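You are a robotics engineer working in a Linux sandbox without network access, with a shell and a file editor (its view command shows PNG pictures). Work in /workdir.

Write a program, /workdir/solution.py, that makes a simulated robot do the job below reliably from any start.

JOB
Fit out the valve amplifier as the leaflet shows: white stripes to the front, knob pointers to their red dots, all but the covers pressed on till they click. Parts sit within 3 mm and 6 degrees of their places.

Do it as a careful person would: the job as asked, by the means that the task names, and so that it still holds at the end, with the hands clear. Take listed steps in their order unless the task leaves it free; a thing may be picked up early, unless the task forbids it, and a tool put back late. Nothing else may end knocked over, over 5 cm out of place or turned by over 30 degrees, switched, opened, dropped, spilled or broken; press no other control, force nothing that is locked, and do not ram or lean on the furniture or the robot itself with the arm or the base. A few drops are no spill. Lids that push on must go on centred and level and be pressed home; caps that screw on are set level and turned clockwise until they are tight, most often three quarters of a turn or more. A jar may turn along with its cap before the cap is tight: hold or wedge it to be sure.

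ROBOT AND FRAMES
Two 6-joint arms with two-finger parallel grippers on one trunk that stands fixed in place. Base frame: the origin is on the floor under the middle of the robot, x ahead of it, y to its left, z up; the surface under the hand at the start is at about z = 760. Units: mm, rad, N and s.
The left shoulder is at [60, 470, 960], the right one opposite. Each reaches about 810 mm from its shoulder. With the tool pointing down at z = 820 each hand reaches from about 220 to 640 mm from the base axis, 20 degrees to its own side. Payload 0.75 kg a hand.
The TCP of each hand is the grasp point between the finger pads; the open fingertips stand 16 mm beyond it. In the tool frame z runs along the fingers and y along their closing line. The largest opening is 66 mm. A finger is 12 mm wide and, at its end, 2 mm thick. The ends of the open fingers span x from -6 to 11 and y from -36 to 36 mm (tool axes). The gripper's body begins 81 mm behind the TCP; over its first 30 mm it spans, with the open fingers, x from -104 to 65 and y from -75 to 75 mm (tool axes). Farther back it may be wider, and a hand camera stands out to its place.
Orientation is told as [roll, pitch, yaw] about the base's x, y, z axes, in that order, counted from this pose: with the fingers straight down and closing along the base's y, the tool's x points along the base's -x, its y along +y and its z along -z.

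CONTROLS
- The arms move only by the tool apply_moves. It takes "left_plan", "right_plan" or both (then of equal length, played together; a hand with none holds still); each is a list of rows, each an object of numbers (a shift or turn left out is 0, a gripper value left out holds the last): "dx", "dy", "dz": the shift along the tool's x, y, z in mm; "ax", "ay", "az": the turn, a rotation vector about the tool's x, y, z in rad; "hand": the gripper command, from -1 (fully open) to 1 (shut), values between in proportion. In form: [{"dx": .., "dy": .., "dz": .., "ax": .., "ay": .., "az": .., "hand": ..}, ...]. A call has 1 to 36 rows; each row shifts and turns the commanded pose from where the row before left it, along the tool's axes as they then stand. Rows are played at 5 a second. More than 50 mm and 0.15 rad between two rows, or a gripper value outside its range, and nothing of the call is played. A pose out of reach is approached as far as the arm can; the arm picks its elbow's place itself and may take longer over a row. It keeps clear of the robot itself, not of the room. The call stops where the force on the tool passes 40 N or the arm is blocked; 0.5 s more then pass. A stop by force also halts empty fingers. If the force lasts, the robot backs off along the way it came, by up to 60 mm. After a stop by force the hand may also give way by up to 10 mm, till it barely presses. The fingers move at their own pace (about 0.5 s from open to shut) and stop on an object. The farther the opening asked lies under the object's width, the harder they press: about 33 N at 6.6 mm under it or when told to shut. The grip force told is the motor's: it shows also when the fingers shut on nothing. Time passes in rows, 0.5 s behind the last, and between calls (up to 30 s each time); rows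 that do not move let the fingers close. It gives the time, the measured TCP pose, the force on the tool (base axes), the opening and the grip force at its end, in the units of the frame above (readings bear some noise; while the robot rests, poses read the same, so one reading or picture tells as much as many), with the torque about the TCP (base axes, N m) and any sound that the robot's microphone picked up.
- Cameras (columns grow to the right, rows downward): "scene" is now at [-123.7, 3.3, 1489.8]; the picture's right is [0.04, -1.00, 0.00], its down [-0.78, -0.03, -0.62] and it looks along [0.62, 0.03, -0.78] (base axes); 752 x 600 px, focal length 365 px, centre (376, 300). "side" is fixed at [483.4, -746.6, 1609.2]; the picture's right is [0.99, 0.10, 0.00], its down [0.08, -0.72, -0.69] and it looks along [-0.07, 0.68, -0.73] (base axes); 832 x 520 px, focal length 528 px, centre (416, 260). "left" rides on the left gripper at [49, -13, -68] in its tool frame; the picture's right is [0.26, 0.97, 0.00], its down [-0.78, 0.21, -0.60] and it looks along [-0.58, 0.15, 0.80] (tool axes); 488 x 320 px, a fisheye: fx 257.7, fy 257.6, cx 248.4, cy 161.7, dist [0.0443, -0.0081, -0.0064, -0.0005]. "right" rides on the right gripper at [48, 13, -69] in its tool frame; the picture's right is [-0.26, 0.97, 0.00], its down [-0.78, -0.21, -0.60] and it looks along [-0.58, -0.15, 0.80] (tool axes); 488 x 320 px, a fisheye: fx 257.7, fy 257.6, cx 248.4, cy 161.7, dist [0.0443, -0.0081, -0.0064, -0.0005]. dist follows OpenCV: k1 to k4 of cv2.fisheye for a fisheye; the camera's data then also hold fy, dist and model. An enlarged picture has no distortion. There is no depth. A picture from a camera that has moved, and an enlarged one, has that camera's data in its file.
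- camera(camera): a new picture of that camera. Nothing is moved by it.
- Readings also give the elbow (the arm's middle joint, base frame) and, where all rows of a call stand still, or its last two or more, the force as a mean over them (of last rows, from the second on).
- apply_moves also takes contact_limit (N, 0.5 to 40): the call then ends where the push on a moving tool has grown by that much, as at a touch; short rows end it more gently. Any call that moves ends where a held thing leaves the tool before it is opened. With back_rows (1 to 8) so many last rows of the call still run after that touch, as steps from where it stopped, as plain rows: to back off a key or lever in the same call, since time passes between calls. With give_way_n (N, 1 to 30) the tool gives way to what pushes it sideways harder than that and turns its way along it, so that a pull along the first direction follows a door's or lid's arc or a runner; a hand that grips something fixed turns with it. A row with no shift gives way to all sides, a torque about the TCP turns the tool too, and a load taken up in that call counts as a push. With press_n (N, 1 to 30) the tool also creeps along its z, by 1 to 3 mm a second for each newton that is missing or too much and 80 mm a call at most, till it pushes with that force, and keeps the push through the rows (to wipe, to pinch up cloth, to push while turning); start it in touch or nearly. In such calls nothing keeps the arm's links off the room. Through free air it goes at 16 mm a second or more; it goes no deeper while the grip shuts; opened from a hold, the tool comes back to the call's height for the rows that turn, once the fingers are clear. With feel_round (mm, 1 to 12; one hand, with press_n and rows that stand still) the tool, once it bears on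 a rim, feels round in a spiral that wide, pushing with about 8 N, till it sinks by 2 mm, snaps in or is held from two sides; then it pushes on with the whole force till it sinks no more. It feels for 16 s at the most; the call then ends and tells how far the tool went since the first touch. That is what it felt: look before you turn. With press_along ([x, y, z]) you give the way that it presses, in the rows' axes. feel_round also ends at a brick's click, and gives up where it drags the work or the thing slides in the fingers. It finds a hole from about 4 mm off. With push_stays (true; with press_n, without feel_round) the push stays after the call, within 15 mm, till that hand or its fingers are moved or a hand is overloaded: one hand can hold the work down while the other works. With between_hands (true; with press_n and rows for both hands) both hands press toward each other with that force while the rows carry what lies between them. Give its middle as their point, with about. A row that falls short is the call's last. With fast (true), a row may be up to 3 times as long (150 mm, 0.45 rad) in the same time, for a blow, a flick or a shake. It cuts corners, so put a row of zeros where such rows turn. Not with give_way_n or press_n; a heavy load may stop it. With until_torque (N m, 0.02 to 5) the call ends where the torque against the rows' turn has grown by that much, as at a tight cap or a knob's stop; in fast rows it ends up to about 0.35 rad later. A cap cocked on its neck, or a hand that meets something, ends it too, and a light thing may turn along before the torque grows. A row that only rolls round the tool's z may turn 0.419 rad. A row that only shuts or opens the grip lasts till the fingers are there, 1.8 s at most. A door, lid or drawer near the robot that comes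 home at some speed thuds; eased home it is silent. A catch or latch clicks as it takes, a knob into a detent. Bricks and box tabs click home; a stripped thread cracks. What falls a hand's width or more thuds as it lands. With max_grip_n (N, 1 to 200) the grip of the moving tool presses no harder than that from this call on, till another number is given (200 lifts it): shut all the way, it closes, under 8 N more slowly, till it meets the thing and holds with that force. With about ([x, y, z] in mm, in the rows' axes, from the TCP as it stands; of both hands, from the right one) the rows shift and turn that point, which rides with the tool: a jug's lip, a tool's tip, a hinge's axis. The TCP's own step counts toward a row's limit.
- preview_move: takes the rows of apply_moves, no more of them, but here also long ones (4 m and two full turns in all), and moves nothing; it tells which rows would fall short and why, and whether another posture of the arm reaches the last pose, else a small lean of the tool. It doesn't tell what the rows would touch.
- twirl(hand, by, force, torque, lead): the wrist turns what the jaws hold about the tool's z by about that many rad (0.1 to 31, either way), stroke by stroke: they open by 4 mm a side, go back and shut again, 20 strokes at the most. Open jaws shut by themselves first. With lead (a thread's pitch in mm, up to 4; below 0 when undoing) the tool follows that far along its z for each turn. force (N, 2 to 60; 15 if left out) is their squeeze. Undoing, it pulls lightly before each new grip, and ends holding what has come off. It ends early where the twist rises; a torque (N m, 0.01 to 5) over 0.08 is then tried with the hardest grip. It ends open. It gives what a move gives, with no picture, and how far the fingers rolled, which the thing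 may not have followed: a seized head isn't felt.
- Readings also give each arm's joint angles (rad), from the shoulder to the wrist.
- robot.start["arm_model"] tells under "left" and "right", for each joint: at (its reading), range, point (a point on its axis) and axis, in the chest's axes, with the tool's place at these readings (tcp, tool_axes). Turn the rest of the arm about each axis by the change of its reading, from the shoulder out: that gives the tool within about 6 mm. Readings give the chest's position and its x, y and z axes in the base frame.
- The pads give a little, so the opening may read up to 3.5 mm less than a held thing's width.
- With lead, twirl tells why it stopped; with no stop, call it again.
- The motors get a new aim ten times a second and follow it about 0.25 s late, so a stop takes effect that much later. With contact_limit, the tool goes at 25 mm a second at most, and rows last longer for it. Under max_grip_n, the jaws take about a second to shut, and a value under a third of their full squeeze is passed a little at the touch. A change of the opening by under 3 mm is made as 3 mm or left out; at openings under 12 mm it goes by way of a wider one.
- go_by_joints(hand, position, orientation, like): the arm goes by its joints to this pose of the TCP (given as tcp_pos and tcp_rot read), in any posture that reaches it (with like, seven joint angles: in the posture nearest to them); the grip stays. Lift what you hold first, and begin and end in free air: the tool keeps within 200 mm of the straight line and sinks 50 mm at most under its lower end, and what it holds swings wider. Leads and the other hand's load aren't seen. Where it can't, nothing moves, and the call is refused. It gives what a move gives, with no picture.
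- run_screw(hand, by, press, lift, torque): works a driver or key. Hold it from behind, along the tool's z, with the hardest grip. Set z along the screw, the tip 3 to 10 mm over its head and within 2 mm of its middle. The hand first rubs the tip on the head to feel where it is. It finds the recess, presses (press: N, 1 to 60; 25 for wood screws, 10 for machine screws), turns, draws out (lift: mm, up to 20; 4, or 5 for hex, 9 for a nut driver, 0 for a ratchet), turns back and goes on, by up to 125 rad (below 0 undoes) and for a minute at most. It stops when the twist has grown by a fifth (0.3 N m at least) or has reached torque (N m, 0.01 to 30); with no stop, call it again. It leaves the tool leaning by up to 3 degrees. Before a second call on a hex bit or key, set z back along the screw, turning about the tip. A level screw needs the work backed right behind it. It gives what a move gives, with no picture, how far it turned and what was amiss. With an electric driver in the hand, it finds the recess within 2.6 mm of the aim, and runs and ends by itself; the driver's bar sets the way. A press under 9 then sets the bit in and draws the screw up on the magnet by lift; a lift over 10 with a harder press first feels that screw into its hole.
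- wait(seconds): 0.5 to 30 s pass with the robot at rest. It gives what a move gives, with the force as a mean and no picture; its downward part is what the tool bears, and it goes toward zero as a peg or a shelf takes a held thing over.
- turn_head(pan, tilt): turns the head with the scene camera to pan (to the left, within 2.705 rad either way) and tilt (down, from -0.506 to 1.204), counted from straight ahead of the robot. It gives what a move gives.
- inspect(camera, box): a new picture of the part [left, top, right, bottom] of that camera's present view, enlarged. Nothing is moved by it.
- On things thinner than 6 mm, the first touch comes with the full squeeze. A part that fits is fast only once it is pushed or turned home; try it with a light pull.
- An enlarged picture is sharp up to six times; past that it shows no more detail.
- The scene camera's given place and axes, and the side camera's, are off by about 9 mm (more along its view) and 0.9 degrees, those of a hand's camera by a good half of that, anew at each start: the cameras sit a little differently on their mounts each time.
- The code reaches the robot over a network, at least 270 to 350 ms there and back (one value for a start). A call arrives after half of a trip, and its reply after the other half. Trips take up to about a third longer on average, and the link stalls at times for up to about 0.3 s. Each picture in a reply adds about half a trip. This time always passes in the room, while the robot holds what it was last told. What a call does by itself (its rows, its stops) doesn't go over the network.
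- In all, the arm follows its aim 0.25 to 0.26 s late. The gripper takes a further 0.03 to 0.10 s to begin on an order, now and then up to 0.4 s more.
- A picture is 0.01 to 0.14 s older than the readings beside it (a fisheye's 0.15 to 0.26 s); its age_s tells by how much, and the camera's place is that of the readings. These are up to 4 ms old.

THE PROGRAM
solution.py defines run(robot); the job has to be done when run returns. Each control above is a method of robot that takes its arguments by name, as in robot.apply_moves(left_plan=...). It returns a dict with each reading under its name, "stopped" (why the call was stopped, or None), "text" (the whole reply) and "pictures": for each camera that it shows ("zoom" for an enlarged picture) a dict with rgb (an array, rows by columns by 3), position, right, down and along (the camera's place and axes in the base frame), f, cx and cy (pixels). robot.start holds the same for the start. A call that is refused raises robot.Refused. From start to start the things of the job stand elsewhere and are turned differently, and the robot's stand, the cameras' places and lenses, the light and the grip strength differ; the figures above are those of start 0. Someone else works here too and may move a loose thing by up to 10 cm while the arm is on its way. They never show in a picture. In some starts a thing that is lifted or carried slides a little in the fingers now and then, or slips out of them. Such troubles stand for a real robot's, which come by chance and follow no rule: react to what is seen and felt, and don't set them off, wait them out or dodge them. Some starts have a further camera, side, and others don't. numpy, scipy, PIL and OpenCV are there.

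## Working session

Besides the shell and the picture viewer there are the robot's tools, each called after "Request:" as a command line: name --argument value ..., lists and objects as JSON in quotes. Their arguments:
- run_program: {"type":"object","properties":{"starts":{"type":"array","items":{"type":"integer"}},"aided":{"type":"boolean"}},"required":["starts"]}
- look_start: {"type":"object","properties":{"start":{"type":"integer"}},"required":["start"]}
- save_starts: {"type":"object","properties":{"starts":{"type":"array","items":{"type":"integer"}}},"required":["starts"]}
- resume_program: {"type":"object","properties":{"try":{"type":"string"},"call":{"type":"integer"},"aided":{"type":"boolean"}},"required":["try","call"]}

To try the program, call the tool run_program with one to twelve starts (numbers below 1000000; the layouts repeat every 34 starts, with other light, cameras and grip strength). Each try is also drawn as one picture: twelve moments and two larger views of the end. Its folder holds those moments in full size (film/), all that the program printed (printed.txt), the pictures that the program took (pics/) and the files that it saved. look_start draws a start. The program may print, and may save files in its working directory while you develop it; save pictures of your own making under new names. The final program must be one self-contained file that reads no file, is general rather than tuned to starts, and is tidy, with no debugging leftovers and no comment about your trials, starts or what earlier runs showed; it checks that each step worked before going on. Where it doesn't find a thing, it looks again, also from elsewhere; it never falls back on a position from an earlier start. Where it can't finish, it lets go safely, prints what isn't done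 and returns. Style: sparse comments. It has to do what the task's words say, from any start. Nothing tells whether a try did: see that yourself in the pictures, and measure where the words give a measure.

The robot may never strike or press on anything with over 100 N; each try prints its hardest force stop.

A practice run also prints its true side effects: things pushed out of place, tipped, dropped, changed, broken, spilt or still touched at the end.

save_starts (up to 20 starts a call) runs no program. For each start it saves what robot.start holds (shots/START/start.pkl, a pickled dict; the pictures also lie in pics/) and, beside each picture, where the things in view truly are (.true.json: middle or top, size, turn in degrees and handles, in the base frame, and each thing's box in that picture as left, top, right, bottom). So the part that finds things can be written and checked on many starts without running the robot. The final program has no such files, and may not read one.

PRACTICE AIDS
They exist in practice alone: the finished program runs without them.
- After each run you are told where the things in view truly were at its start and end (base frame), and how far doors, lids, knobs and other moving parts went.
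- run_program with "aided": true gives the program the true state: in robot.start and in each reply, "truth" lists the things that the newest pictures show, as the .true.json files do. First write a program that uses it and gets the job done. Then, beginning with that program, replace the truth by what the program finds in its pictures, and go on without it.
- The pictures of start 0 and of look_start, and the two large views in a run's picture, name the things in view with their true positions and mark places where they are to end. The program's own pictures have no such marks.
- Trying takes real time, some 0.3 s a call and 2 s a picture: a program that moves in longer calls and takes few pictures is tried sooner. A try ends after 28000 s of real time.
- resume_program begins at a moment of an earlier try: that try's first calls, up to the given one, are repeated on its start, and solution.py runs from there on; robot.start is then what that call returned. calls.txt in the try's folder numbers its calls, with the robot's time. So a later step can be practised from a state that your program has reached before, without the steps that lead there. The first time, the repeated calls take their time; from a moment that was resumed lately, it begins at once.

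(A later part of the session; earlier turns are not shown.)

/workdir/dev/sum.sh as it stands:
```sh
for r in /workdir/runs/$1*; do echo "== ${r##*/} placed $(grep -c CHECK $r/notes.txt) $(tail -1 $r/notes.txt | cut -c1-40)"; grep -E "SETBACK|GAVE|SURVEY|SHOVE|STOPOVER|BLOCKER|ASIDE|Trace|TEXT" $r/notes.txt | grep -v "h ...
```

Request:
run_program --starts '[136,14,355,361,344,367,368,369,370,373]'

```text
start 136: the program ran to its end; ended at 630 s after 344 calls; force stops 0; side effects: amp cell0 is still touched; picture: runs/035_start136/film.png
truly, at the start (base frame, mm): transformer cover middle [468.0, -145.0, 792.0], turned -88.0 degrees; transformer cover middle [473.0, -255.0, 792.0], turned -88.0 degrees; power valve middle [275.0, 414.0, 811.0], turned -82.0 degrees; power valve middle [379.0, 355.0, 811.0], turned -82.0 degrees; power valve middle [389.0, 284.0, 811.0], turned -82.0 degrees; power valve middle [473.0, 368.0, 811.0], turned -82.0 degrees; driver valve middle [295.0, 271.0, 799.0], turned -82.0 degrees; driver valve middle [370.0, 427.0, 799.0], turned -82.0 degrees; rectifier valve middle [483.0, 297.0, 817.0], turned -82.0 degrees; capacitor middle [251.0, 337.0, 783.0], turned -51.0 degrees; capacitor middle [320.0, 347.0, 783.0], turned 100.0 degrees; valve shield middle [362.0, -170.0, 786.0], turned -157.0 degrees; valve shield middle [373.0, -318.0, 786.0], turned 60.0 degrees; amplifier knob middle [296.0, -140.0, 776.0], turned -107.0 degrees; amplifier knob middle [286.0, -208.0, 776.0], turned -88.0 degrees; amplifier knob middle [289.0, -278.0, 776.0], turned -88.0 degrees
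truly, at the end (base frame, mm): transformer cover middle [447.0, 178.0, 828.0], turned -1.0 degrees; transformer cover middle [446.0, -28.0, 828.0], turned 180.0 degrees; power valve middle [275.0, 414.0, 811.0], turned -82.0 degrees; power valve middle [379.0, 355.0, 811.0], turned -82.0 degrees; power valve middle [389.0, 284.0, 811.0], turned -82.0 degrees; power valve middle [473.0, 368.0, 811.0], turned -82.0 degrees; driver valve middle [295.0, 271.0, 799.0], turned -82.0 degrees; driver valve middle [370.0, 427.0, 799.0], turned -82.0 degrees; rectifier valve middle [483.0, 297.0, 817.0], turned -82.0 degrees; capacitor middle [320.0, -502.0, 1072.0], turned 71.0 degrees; capacitor middle [320.0, 347.0, 783.0], turned 101.0 degrees; valve shield middle [364.0, -172.0, 787.0], turned -59.0 degrees; valve shield middle [365.0, -276.0, 787.0], turned 0.0 degrees; amplifier knob middle [296.0, -140.0, 776.0], turned -107.0 degrees; amplifier knob middle [286.0, -208.0, 776.0], turned -88.0 degrees; amplifier knob middle [289.0, -278.0, 776.0], turned -88.0 degrees

start 14: the program ran to its end; ended at 3738 s after 1871 calls; force stops 0; side effects: amp cell0 on the floor; picture: runs/035_start14/film.png
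truly, at the start (base frame, mm): transformer cover middle [575.0, -108.0, 792.0], turned -89.0 degrees; transformer cover middle [572.0, -199.0, 792.0], turned -165.0 degrees; power valve middle [363.0, 610.0, 775.0], turned 92.0 degrees; power valve middle [480.0, 405.0, 811.0], turned -90.0 degrees; power valve middle [465.0, 307.0, 783.0], turned 20.0 degrees; power valve middle [575.0, 405.0, 811.0], turned -90.0 degrees; driver valve middle [385.0, 333.0, 799.0], turned -90.0 degrees; driver valve middle [480.0, 477.0, 799.0], turned -90.0 degrees; rectifier valve middle [575.0, 333.0, 817.0], turned -90.0 degrees; capacitor middle [388.0, 441.0, 783.0], turned 54.0 degrees; capacitor middle [615.0, 463.0, 783.0], turned -31.0 degrees; valve shield middle [450.0, -158.0, 786.0], turned -127.0 degrees; valve shield middle [580.0, -276.0, 786.0], turned -167.0 degrees; amplifier knob middle [390.0, -96.0, 776.0], turned -89.0 degrees; amplifier knob middle [391.0, -166.0, 776.0], turned -89.0 degrees; amplifier knob middle [406.0, -222.0, 776.0], turned 19.0 degrees
truly, at the end (base frame, mm): transformer cover middle [547.0, 21.0, 828.0], turned 0.0 degrees; transformer cover middle [547.0, 228.0, 828.0], turned -90.0 degrees; power valve middle [363.0, 610.0, 775.0], turned 92.0 degrees; power valve middle [480.0, 405.0, 811.0], turned -90.0 degrees; power valve middle [465.0, 307.0, 783.0], turned 21.0 degrees; power valve middle [575.0, 405.0, 811.0], turned -90.0 degrees; driver valve middle [385.0, 333.0, 799.0], turned -90.0 degrees; driver valve middle [480.0, 477.0, 799.0], turned -90.0 degrees; rectifier valve middle [575.0, 333.0, 817.0], turned -90.0 degrees; capacitor middle [150.0, 284.0, 15.0], turned 82.0 degrees; capacitor middle [547.0,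 78.0, 837.0], turned -89.0 degrees; valve shield middle [452.0, -160.0, 787.0], turned -33.0 degrees; valve shield middle [487.0, -234.0, 787.0], turned 165.0 degrees; amplifier knob middle [390.0, -96.0, 776.0], turned -89.0 degrees; amplifier knob middle [391.0, -166.0, 776.0], turned -89.0 degrees; amplifier knob middle [406.0, -222.0, 776.0], turned 19.0 degrees

start 355: the program ran to its end; ended at 5301 s after 2614 calls; force stops 0; side effects: none; picture: runs/035_start355/film.png
truly, at the start (base frame, mm): transformer cover middle [570.0, -255.0, 792.0], turned -90.0 degrees; transformer cover middle [570.0, -365.0, 792.0], turned -90.0 degrees; power valve middle [401.0, 321.0, 811.0], turned -86.0 degrees; power valve middle [501.0, 255.0, 811.0], turned -86.0 degrees; power valve middle [505.0, 183.0, 811.0], turned -86.0 degrees; power valve middle [607.0, 290.0, 782.0], turned -108.0 degrees; driver valve middle [411.0, 177.0, 799.0], turned -86.0 degrees; driver valve middle [496.0, 327.0, 799.0], turned -86.0 degrees; rectifier valve middle [600.0, 189.0, 817.0], turned -86.0 degrees; capacitor middle [380.0, 231.0, 783.0], turned 16.0 degrees; capacitor middle [591.0, 333.0, 801.0], turned -87.0 degrees; valve shield middle [489.0, -278.0, 786.0], turned -60.0 degrees; valve shield middle [495.0, -421.0, 786.0], turned -45.0 degrees; amplifier knob middle [398.0, -223.0, 776.0], turned -74.0 degrees; amplifier knob middle [385.0, -310.0, 776.0], turned -90.0 degrees; amplifier knob middle [379.0, -393.0, 776.0], turned -28.0 degrees
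truly, at the end (base frame, mm): transformer cover middle [546.0, -128.0, 828.0], turned -90.0 degrees; transformer cover middle [546.0, 79.0, 828.0], turned -90.0 degrees; power valve middle [401.0, 321.0, 811.0], turned -86.0 degrees; power valve middle [501.0, 255.0, 811.0], turned -86.0 degrees; power valve middle [505.0, 183.0, 811.0], turned -86.0 degrees; power valve middle [607.0, 290.0, 783.0], turned -108.0 degrees; driver valve middle [411.0, 177.0, 799.0], turned -86.0 degrees; driver valve middle [496.0, 327.0, 799.0], turned -86.0 degrees; rectifier valve middle [600.0, 189.0, 817.0], turned -86.0 degrees; capacitor middle [442.0, 6.0, 819.0], turned 176.0 degrees; capacitor middle [547.0, -72.0, 837.0], turned -89.0 degrees; valve shield middle [487.0, -279.0, 787.0], turned -155.0 degrees; valve shield middle [483.0, -382.0, 787.0], turned 14.0 degrees; amplifier knob middle [398.0, -223.0, 776.0], turned -74.0 degrees; amplifier knob middle [385.0, -310.0, 776.0], turned -90.0 degrees; amplifier knob middle [379.0, -393.0, 776.0], turned -28.0 degrees

start 361: the program ran to its end; ended at 2306 s after 1450 calls; force stops 0; side effects: none; picture: runs/035_start361/film.png
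truly, at the start (base frame, mm): transformer cover middle [584.0, -255.0, 792.0], turned -169.0 degrees; transformer cover middle [573.0, -379.0, 792.0], turned -96.0 degrees; power valve middle [410.0, 323.0, 811.0], turned -89.0 degrees; power valve middle [506.0, 253.0, 811.0], turned -89.0 degrees; power valve middle [508.0, 181.0, 811.0], turned -89.0 degrees; power valve middle [601.0, 255.0, 811.0], turned -89.0 degrees; driver valve middle [413.0, 179.0, 799.0], turned -89.0 degrees; driver valve middle [505.0, 325.0, 799.0], turned -89.0 degrees; rectifier valve middle [603.0, 183.0, 817.0], turned -89.0 degrees; capacitor middle [393.0, 224.0, 783.0], turned 152.0 degrees; capacitor middle [551.0, 326.0, 783.0], turned -64.0 degrees; valve shield middle [481.0, -224.0, 786.0], turned 22.0 degrees; valve shield middle [482.0, -429.0, 786.0], turned -71.0 degrees; amplifier knob middle [384.0, -243.0, 776.0], turned 45.0 degrees; amplifier knob middle [394.0, -307.0, 776.0], turned -96.0 degrees; amplifier knob middle [388.0, -377.0, 776.0], turned -96.0 degrees
truly, at the end (base frame, mm): transformer cover middle [546.0, -128.0, 828.0], turned 180.0 degrees; transformer cover middle [546.0, 78.0, 828.0], turned 0.0 degrees; power valve middle [480.0, 6.0, 847.0], turned -90.0 degrees; power valve middle [480.0, 68.0, 847.0], turned -91.0 degrees; power valve middle [480.0, -118.0, 847.0], turned -91.0 degrees; power valve middle [480.0, -56.0, 847.0], turned -90.0 degrees; driver valve middle [416.0, -78.0, 835.0], turned -89.0 degrees; driver valve middle [416.0, 28.0, 835.0], turned -90.0 degrees; rectifier valve middle [547.0, -25.0, 853.0], turned -90.0 degrees; capacitor middle [547.0, 22.0, 837.0], turned -89.0 degrees; capacitor middle [547.0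, -72.0, 837.0], turned -89.0 degrees; valve shield middle [416.0, 28.0, 838.0], turned -125.0 degrees; valve shield middle [416.0, -78.0, 838.0], turned -90.0 degrees; amplifier knob middle [414.0, 83.0, 816.0], turned -91.0 degrees; amplifier knob middle [414.0, -25.0, 816.0], turned -90.0 degrees; amplifier knob middle [414.0, -133.0, 816.0], turned -89.0 degrees

start 344: the program ran to its end; ended at 2232 s after 1332 calls; force stops 0; side effects: none; picture: runs/035_start344/film.png
truly, at the start (base frame, mm): transformer cover middle [531.0, -219.0, 792.0], turned -31.0 degrees; transformer cover middle [520.0, -315.0, 792.0], turned -90.0 degrees; power valve middle [335.0, 389.0, 811.0], turned -90.0 degrees; power valve middle [438.0, 300.0, 813.0], turned 72.0 degrees; power valve middle [430.0, 244.0, 811.0], turned -90.0 degrees; power valve middle [525.0, 316.0, 811.0], turned -90.0 degrees; driver valve middle [335.0, 245.0, 799.0], turned -90.0 degrees; driver valve middle [430.0, 388.0, 799.0], turned -90.0 degrees; rectifier valve middle [525.0, 244.0, 817.0], turned -90.0 degrees; capacitor middle [378.0, 312.0, 783.0], turned -110.0 degrees; capacitor middle [486.0, 402.0, 783.0], turned 20.0 degrees; valve shield middle [432.0, -146.0, 787.0], turned 80.0 degrees; valve shield middle [434.0, -260.0, 786.0], turned -61.0 degrees; amplifier knob middle [335.0, -190.0, 776.0], turned -90.0 degrees; amplifier knob middle [335.0, -260.0, 776.0], turned -90.0 degrees; amplifier knob middle [351.0, -342.0, 776.0], turned 44.0 degrees
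truly, at the end (base frame, mm): transformer cover middle [497.0, 128.0, 828.0], turned -180.0 degrees; transformer cover middle [497.0, -78.0, 828.0], turned 0.0 degrees; power valve middle [430.0, -68.0, 847.0], turned -90.0 degrees; power valve middle [430.0, 118.0, 847.0], turned -90.0 degrees; power valve middle [430.0, 56.0, 847.0], turned -90.0 degrees; power valve middle [430.0, -6.0, 847.0], turned -90.0 degrees; driver valve middle [366.0, 78.0, 835.0], turned -90.0 degrees; driver valve middle [366.0, -28.0, 835.0], turned -90.0 degrees; rectifier valve middle [497.0, 25.0, 853.0], turned -90.0 degrees; capacitor middle [497.0, -22.0, 837.0], turned -88.0 degrees; capacitor middle [497.0, 72.0, 837.0], turned -90.0 degrees; valve shield middle [366.0, -28.0, 838.0], turned -69.0 degrees; valve shield middle [366.0, 78.0, 838.0], turned -101.0 degrees; amplifier knob middle [364.0, 133.0, 816.0], turned -90.0 degrees; amplifier knob middle [364.0, 25.0, 816.0], turned -89.0 degrees; amplifier knob middle [364.0, -83.0, 816.0], turned -90.0 degrees

start 367: the program ran to its end; ended at 2042 s after 1219 calls; force stops 0; side effects: none; picture: runs/035_start367/film.png
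truly, at the start (base frame, mm): transformer cover middle [522.0, -101.0, 792.0], turned -93.0 degrees; transformer cover middle [504.0, -229.0, 792.0], turned 132.0 degrees; power valve middle [347.0, 465.0, 811.0], turned -87.0 degrees; power valve middle [445.0, 398.0, 811.0], turned -87.0 degrees; power valve middle [449.0, 326.0, 811.0], turned -87.0 degrees; power valve middle [540.0, 402.0, 811.0], turned -87.0 degrees; driver valve middle [354.0, 321.0, 799.0], turned -87.0 degrees; driver valve middle [442.0, 470.0, 799.0], turned -87.0 degrees; rectifier valve middle [544.0, 330.0, 817.0], turned -87.0 degrees; capacitor middle [395.0, 485.0, 783.0], turned -78.0 degrees; capacitor middle [489.0, 479.0, 783.0], turned -51.0 degrees; valve shield middle [401.0, -102.0, 786.0], turned -16.0 degrees; valve shield middle [411.0, -249.0, 786.0], turned 29.0 degrees; amplifier knob middle [338.0, -78.0, 776.0], turned -93.0 degrees; amplifier knob middle [335.0, -148.0, 776.0], turned -93.0 degrees; amplifier knob middle [332.0, -218.0, 776.0], turned -93.0 degrees
truly, at the end (base frame, mm): transformer cover middle [496.0, 22.0, 828.0], turned -90.0 degrees; transformer cover middle [497.0, 228.0, 828.0], turned -90.0 degrees; power valve middle [430.0, 94.0, 847.0], turned -90.0 degrees; power valve middle [430.0, 32.0, 847.0], turned -90.0 degrees; power valve middle [430.0, 156.0, 847.0], turned -90.0 degrees; power valve middle [430.0, 218.0, 847.0], turned -89.0 degrees; driver valve middle [366.0, 72.0, 835.0], turned -90.0 degrees; driver valve middle [366.0, 178.0, 835.0], turned -90.0 degrees; rectifier valve middle [497.0, 125.0, 853.0], turned -90.0 degrees; capacitor middle [497.0, 78.0, 837.0], turned -89.0 degrees; capacitor middle [497.0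, 172.0, 837.0], turned -90.0 degrees; valve shield middle [366.0, 178.0, 838.0], turned -137.0 degrees; valve shield middle [366.0, 72.0, 838.0], turned -120.0 degrees; amplifier knob middle [364.0, 233.0, 816.0], turned -90.0 degrees; amplifier knob middle [364.0, 17.0, 816.0], turned -90.0 degrees; amplifier knob middle [364.0, 125.0, 816.0], turned -89.0 degrees

start 368: the program ran to its end; ended at 316 s after 154 calls; force stops 0; side effects: amp can0 is still touched; picture: runs/035_start368/film.png
truly, at the start (base frame, mm): transformer cover middle [474.0, -96.0, 792.0], turned -5.0 degrees; transformer cover middle [472.0, -192.0, 792.0], turned -82.0 degrees; power valve middle [289.0, 473.0, 811.0], turned -87.0 degrees; power valve middle [387.0, 406.0, 811.0], turned -87.0 degrees; power valve middle [391.0, 334.0, 811.0], turned -87.0 degrees; power valve middle [482.0, 411.0, 811.0], turned -87.0 degrees; driver valve middle [296.0, 330.0, 799.0], turned -87.0 degrees; driver valve middle [384.0, 478.0, 799.0], turned -87.0 degrees; rectifier valve middle [486.0, 339.0, 817.0], turned -87.0 degrees; capacitor middle [331.0, 404.0, 783.0], turned -108.0 degrees; capacitor middle [436.0, 402.0, 783.0], turned 179.0 degrees; valve shield middle [273.0, -46.0, 786.0], turned 129.0 degrees; valve shield middle [373.0, -185.0, 786.0], turned 38.0 degrees; amplifier knob middle [292.0, -104.0, 776.0], turned 161.0 degrees; amplifier knob middle [281.0, -163.0, 776.0], turned -82.0 degrees; amplifier knob middle [291.0, -232.0, 776.0], turned -82.0 degrees
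truly, at the end (base frame, mm): transformer cover middle [474.0, -96.0, 792.0], turned -5.0 degrees; transformer cover middle [472.0, -192.0, 792.0], turned -82.0 degrees; power valve middle [289.0, 473.0, 811.0], turned -87.0 degrees; power valve middle [387.0, 406.0, 811.0], turned -87.0 degrees; power valve middle [391.0, 334.0, 811.0], turned -87.0 degrees; power valve middle [482.0, 411.0, 811.0], turned -87.0 degrees; driver valve middle [296.0, 330.0, 799.0], turned -87.0 degrees; driver valve middle [384.0, 478.0, 799.0], turned -87.0 degrees; rectifier valve middle [486.0, 339.0, 817.0], turned -87.0 degrees; capacitor middle [331.0, 404.0, 783.0], turned -108.0 degrees; capacitor middle [436.0, 402.0, 783.0], turned 179.0 degrees; valve shield middle [312.0, 500.0, 1090.0], turned -128.0 degrees; valve shield middle [373.0, -182.0, 787.0], turned 102.0 degrees; amplifier knob middle [292.0, -104.0, 776.0], turned 161.0 degrees; amplifier knob middle [281.0, -163.0, 776.0], turned -82.0 degrees; amplifier knob middle [291.0, -232.0, 776.0], turned -82.0 degrees

start 369: the program ran to its end; ended at 7112 s after 4394 calls; force stops 0; side effects: amp power1 is still touched; picture: runs/035_start369/film.png
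truly, at the start (base frame, mm): transformer cover middle [579.0, -124.0, 792.0], turned -93.0 degrees; transformer cover middle [564.0, -239.0, 792.0], turned -86.0 degrees; power valve middle [383.0, 481.0, 811.0], turned -93.0 degrees; power valve middle [475.0, 405.0, 811.0], turned -93.0 degrees; power valve middle [471.0, 333.0, 811.0], turned -93.0 degrees; power valve middle [569.0, 401.0, 811.0], turned -93.0 degrees; driver valve middle [376.0, 338.0, 799.0], turned -93.0 degrees; driver valve middle [507.0, 469.0, 783.0], turned 10.0 degrees; rectifier valve middle [566.0, 329.0, 817.0], turned -93.0 degrees; capacitor middle [541.0, 471.0, 783.0], turned -3.0 degrees; capacitor middle [600.0, 453.0, 783.0], turned 115.0 degrees; valve shield middle [492.0, -73.0, 786.0], turned -66.0 degrees; valve shield middle [466.0, -170.0, 786.0], turned -34.0 degrees; amplifier knob middle [395.0, -99.0, 776.0], turned -93.0 degrees; amplifier knob middle [392.0, -169.0, 776.0], turned -93.0 degrees; amplifier knob middle [390.0, -215.0, 776.0], turned 28.0 degrees
truly, at the end (base frame, mm): transformer cover middle [546.0, 229.0, 828.0], turned 0.0 degrees; transformer cover middle [547.0, 23.0, 828.0], turned 0.0 degrees; power valve middle [389.0, 480.0, 811.0], turned -93.0 degrees; power valve middle [311.0, 493.0, 1079.0], turned 89.0 degrees; power valve middle [476.0, 332.0, 811.0], turned -93.0 degrees; power valve middle [573.0, 400.0, 811.0], turned -120.0 degrees; driver valve middle [382.0, 336.0, 799.0], turned -93.0 degrees; driver valve middle [512.0, 470.0, 783.0], turned 12.0 degrees; rectifier valve middle [571.0, 327.0, 817.0], turned -93.0 degrees; capacitor middle [542.0, 470.0, 783.0], turned 170.0 degrees; capacitor middle [547.0, 78.0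, 837.0], turned -90.0 degrees; valve shield middle [494.0, -74.0, 786.0], turned -51.0 degrees; valve shield middle [469.0, -172.0, 787.0], turned -34.0 degrees; amplifier knob middle [395.0, -99.0, 776.0], turned -93.0 degrees; amplifier knob middle [392.0, -169.0, 776.0], turned -93.0 degrees; amplifier knob middle [390.0, -215.0, 776.0], turned 28.0 degrees

start 370: the program ran to its end; ended at 1794 s after 1090 calls; force stops 0; side effects: none; picture: runs/035_start370/film.png
truly, at the start (base frame, mm): transformer cover middle [470.0, -305.0, 792.0], turned -90.0 degrees; transformer cover middle [470.0, -415.0, 792.0], turned -90.0 degrees; power valve middle [293.0, 265.0, 811.0], turned -88.0 degrees; power valve middle [390.0, 196.0, 811.0], turned -88.0 degrees; power valve middle [392.0, 124.0, 811.0], turned -88.0 degrees; power valve middle [485.0, 199.0, 811.0], turned -88.0 degrees; driver valve middle [297.0, 121.0, 799.0], turned -88.0 degrees; driver valve middle [388.0, 268.0, 799.0], turned -88.0 degrees; rectifier valve middle [487.0, 127.0, 817.0], turned -88.0 degrees; capacitor middle [351.0, 159.0, 783.0], turned -59.0 degrees; capacitor middle [451.0, 255.0, 783.0], turned -166.0 degrees; valve shield middle [357.0, -254.0, 786.0], turned -28.0 degrees; valve shield middle [381.0, -342.0, 786.0], turned -53.0 degrees; amplifier knob middle [290.0, -313.0, 776.0], turned -106.0 degrees; amplifier knob middle [285.0, -360.0, 776.0], turned -90.0 degrees; amplifier knob middle [285.0, -430.0, 776.0], turned -90.0 degrees
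truly, at the end (base frame, mm): transformer cover middle [446.0, -178.0, 828.0], turned -90.0 degrees; transformer cover middle [446.0, 28.0, 828.0], turned -90.0 degrees; power valve middle [380.0, 18.0, 847.0], turned -92.0 degrees; power valve middle [380.0, -44.0, 847.0], turned -90.0 degrees; power valve middle [380.0, -168.0, 847.0], turned -89.0 degrees; power valve middle [380.0, -106.0, 847.0], turned -90.0 degrees; driver valve middle [316.0, -128.0, 835.0], turned -90.0 degrees; driver valve middle [316.0, -22.0, 835.0], turned -90.0 degrees; rectifier valve middle [447.0, -75.0, 853.0], turned -90.0 degrees; capacitor middle [447.0, -28.0, 837.0], turned -90.0 degrees; capacitor middle [447.0, -122.0, 837.0], turned -90.0 degrees; valve shield middle [316.0, -128.0, 838.0], turned -75.0 degrees; valve shield middle [316.0, -22.0, 838.0], turned -100.0 degrees; amplifier knob middle [314.0, -75.0, 816.0], turned -89.0 degrees; amplifier knob middle [314.0, 33.0, 816.0], turned -89.0 degrees; amplifier knob middle [314.0, -183.0, 816.0], turned -88.0 degrees

start 373: the program ran to its end; ended at 2044 s after 1214 calls; force stops 0; side effects: none; picture: runs/035_start373/film.png
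truly, at the start (base frame, mm): transformer cover middle [532.0, -126.0, 792.0], turned 143.0 degrees; transformer cover middle [532.0, -220.0, 792.0], turned -85.0 degrees; power valve middle [319.0, 477.0, 811.0], turned -87.0 degrees; power valve middle [418.0, 410.0, 811.0], turned -87.0 degrees; power valve middle [421.0, 338.0, 811.0], turned -87.0 degrees; power valve middle [513.0, 415.0, 811.0], turned -87.0 degrees; driver valve middle [326.0, 333.0, 799.0], turned -87.0 degrees; driver valve middle [414.0, 482.0, 799.0], turned -87.0 degrees; rectifier valve middle [516.0, 343.0, 817.0], turned -87.0 degrees; capacitor middle [323.0, 405.0, 801.0], turned -87.0 degrees; capacitor middle [481.0, 506.0, 783.0], turned -125.0 degrees; valve shield middle [424.0, -72.0, 786.0], turned 22.0 degrees; valve shield middle [417.0, -228.0, 786.0], turned -25.0 degrees; amplifier knob middle [336.0, -113.0, 776.0], turned -85.0 degrees; amplifier knob middle [342.0, -183.0, 776.0], turned -85.0 degrees; amplifier knob middle [349.0, -252.0, 776.0], turned -85.0 degrees
truly, at the end (base frame, mm): transformer cover middle [497.0, 229.0, 828.0], turned -90.0 degrees; transformer cover middle [497.0, 22.0, 828.0], turned -90.0 degrees; power valve middle [430.0, 32.0, 847.0], turned -89.0 degrees; power valve middle [430.0, 156.0, 847.0], turned -90.0 degrees; power valve middle [430.0, 94.0, 847.0], turned -89.0 degrees; power valve middle [430.0, 218.0, 847.0], turned -89.0 degrees; driver valve middle [366.0, 72.0, 835.0], turned -90.0 degrees; driver valve middle [366.0, 178.0, 835.0], turned -91.0 degrees; rectifier valve middle [497.0, 125.0, 853.0], turned -90.0 degrees; capacitor middle [497.0, 78.0, 837.0], turned -90.0 degrees; capacitor middle [497.0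, 172.0, 837.0], turned -90.0 degrees; valve shield middle [366.0, 178.0, 838.0], turned -166.0 degrees; valve shield middle [366.0, 72.0, 838.0], turned -118.0 degrees; amplifier knob middle [364.0, 233.0, 816.0], turned -90.0 degrees; amplifier knob middle [364.0, 17.0, 816.0], turned -90.0 degrees; amplifier knob middle [364.0, 125.0, 816.0], turned -91.0 degrees
```

```bash
cd /workdir && sh dev/sum.sh 035 150 22
```

```text
== 035_start136 placed 2 [603|109] ASIDE capacitor [ 52.1 -277.4 
[211|74] SURVEY missing min 0.27
[305|76] ASIDE valve shield [ -19.4 -385.7 26.3] 0
[603|91] SETBACK capacitor no free way
[603|93] SETBACK capacitor no free way
[603|95] ASIDE capacitor [ 52.1 -277.4 22.6] 0
[603|96] ASIDE capacitor [ 52.1 -277.4 22.6] 0
[603|107] GAVE UP capacitor: no free way
== 035_start14 placed 3 [3738|443] GAVE UP capacitor: the part w
[202|63] SURVEY missing min 0.37
[281|65] ASIDE valve shield [ 0.4 -394.1 25.8] 0
[752|79] TEXT appl heard: thud, thud, thud stopped in row 6 (left hand): the held thing left the tool; the commanded pose is now the measured one
[754|79] SETBACK capacitor the arm was stopped on its way
[868|93] SURVEY missing capacitor min 0.37
[994|110] SURVEY missing capacitor min 0.37
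[1231|130] SETBACK capacitor the part was not found
[1723|187] SETBACK capacitor the part was not found
[3738|443] GAVE UP capacitor: the part was not found
== 035_start344 placed 20 [2222|125] FINAL valve shield False [ 0.
[209|61] SURVEY missing min 0.32
[301|64] ASIDE valve shield [ -0.7 -189.4 26.5] 0
[1575|109] STOPOVER 12.45 27.5 [-132. 0. 0.]
== 035_start355 placed 3 [5301|605] GAVE UP capacitor: the part w
[207|49] SURVEY missing min 0.39
[295|52] ASIDE valve shield [ 9.1 -389.2 26.1] 0
[620|60] TEXT appl heard: thud stopped in row 5 (right hand): the held thing left the tool; the commanded pose is now the measured one
[621|60] SETBACK capacitor the arm was stopped on its way
[739|80] SURVEY missing capacitor min 0.39
[860|100] SURVEY missing capacitor min 0.39
[1131|126] TEXT appl stopped in row 6 (left hand): the held thing left the tool; the commanded pose is now the measured one
[1132|126] SETBACK capacitor the part slipped out
[2301|245] SETBACK capacitor the part was not found
[2806|308] SETBACK capacitor the part was not found
[5301|605] GAVE UP capacitor: the part was not found
== 035_start361 placed 21 [2298|137] FINAL valve shield False [ 0.
[210|62] SURVEY missing min 0.34
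[301|65] ASIDE valve shield [ 0.8 -396.5 26.2] 0
[1511|106] STOPOVER 13.59 inf [-132. 0. 0.]
[1660|119] SURVEY missing min 0.38
== 035_start367 placed 20 [2033|111] FINAL valve shield False [ 0.
[225|54] SURVEY missing min 0.36
[1474|96] STOPOVER 13.7 30.89 [-132. -100. 0.]
== 035_start368 placed 0 [301|61] GAVE UP transformer cover: ther
[215|53] SURVEY missing min 0.35
[301|56] SETBACK transformer cover there is no room to put the part down
[301|56] SETBACK transformer cover there is no room to put the part down
[301|61] GAVE UP transformer cover: there is no room to put the part down
== 035_start369 placed 3 [7100|522] press 3 [ 0. -0.1 0. ] [-0. 0
[226|72] SURVEY missing min 0.3
[679|103] BLOCKER 2 power valve [ -3.9 279.9 52. ]
[717|104] ASIDE power valve [ -3.4 279.4 9.8] 11
[842|116] BLOCKER 2 power valve [ 90.6 275.7 52.7]
[874|117] ASIDE power valve [ 91.5 274.7 9.9] 11
[966|129] BLOCKER 2 power valve [ -3.3 280.9 52.6]
[1001|130] ASIDE power valve [ -3.4 279.4 9.8] 11
[1066|142] BLOCKER 2 power valve [ 92. 275.1 53.5]
[1099|143] ASIDE power valve [ 91.5 274.7 9.9] 11
[1172|158] BLOCKER 2 power valve [ -2.6 279.3 53. ]
[1276|173] BLOCKER 2 power valve [ 91.1 274.3 53.2]
[1381|192] BLOCKER 2 power valve [ -3.6 279.6 53.3]
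[1445|193] SETBACK capacitor the fingers cannot get at the part
[1481|209] BLOCKER 2 power valve [ 92.4 274.2 53.4]
[1585|228] BLOCKER 2 power valve [ -4. 279.9 53.2]
[1698|248] BLOCKER 2 power valve [ 91.4 274.7 53.3]
[1796|265] BLOCKER 2 power valve [ -2.4 279.6 53.7]
[2157|267] SETBACK capacitor it would not go in
[2235|286] BLOCKER 2 power valve [ 91.1 274.6 53.6]
[2339|302] BLOCKER 2 power valve [ -3.2 279.9 53. ]
[2474|319] BLOCKER 2 power valve [ 91.2 274.7 53.5]
[2724|339] BLOCKER 2 power valve [ -2.1 279.9 53.2]
== 035_start370 placed 19 [1785|121] FINAL valve shield False [ 0.
[217|65] SURVEY missing min 0.31
[494|77] SETBACK capacitor the part sits in the hand otherwise than planned
== 035_start373 placed 20 [2035|106] FINAL valve shield False [-0.
[216|49] SURVEY missing min 0.41
[669|62] SETBACK capacitor the part sits in the hand otherwise than planned
[1492|91] STOPOVER 9.7 31.29 [-132. -100. 0.]
```

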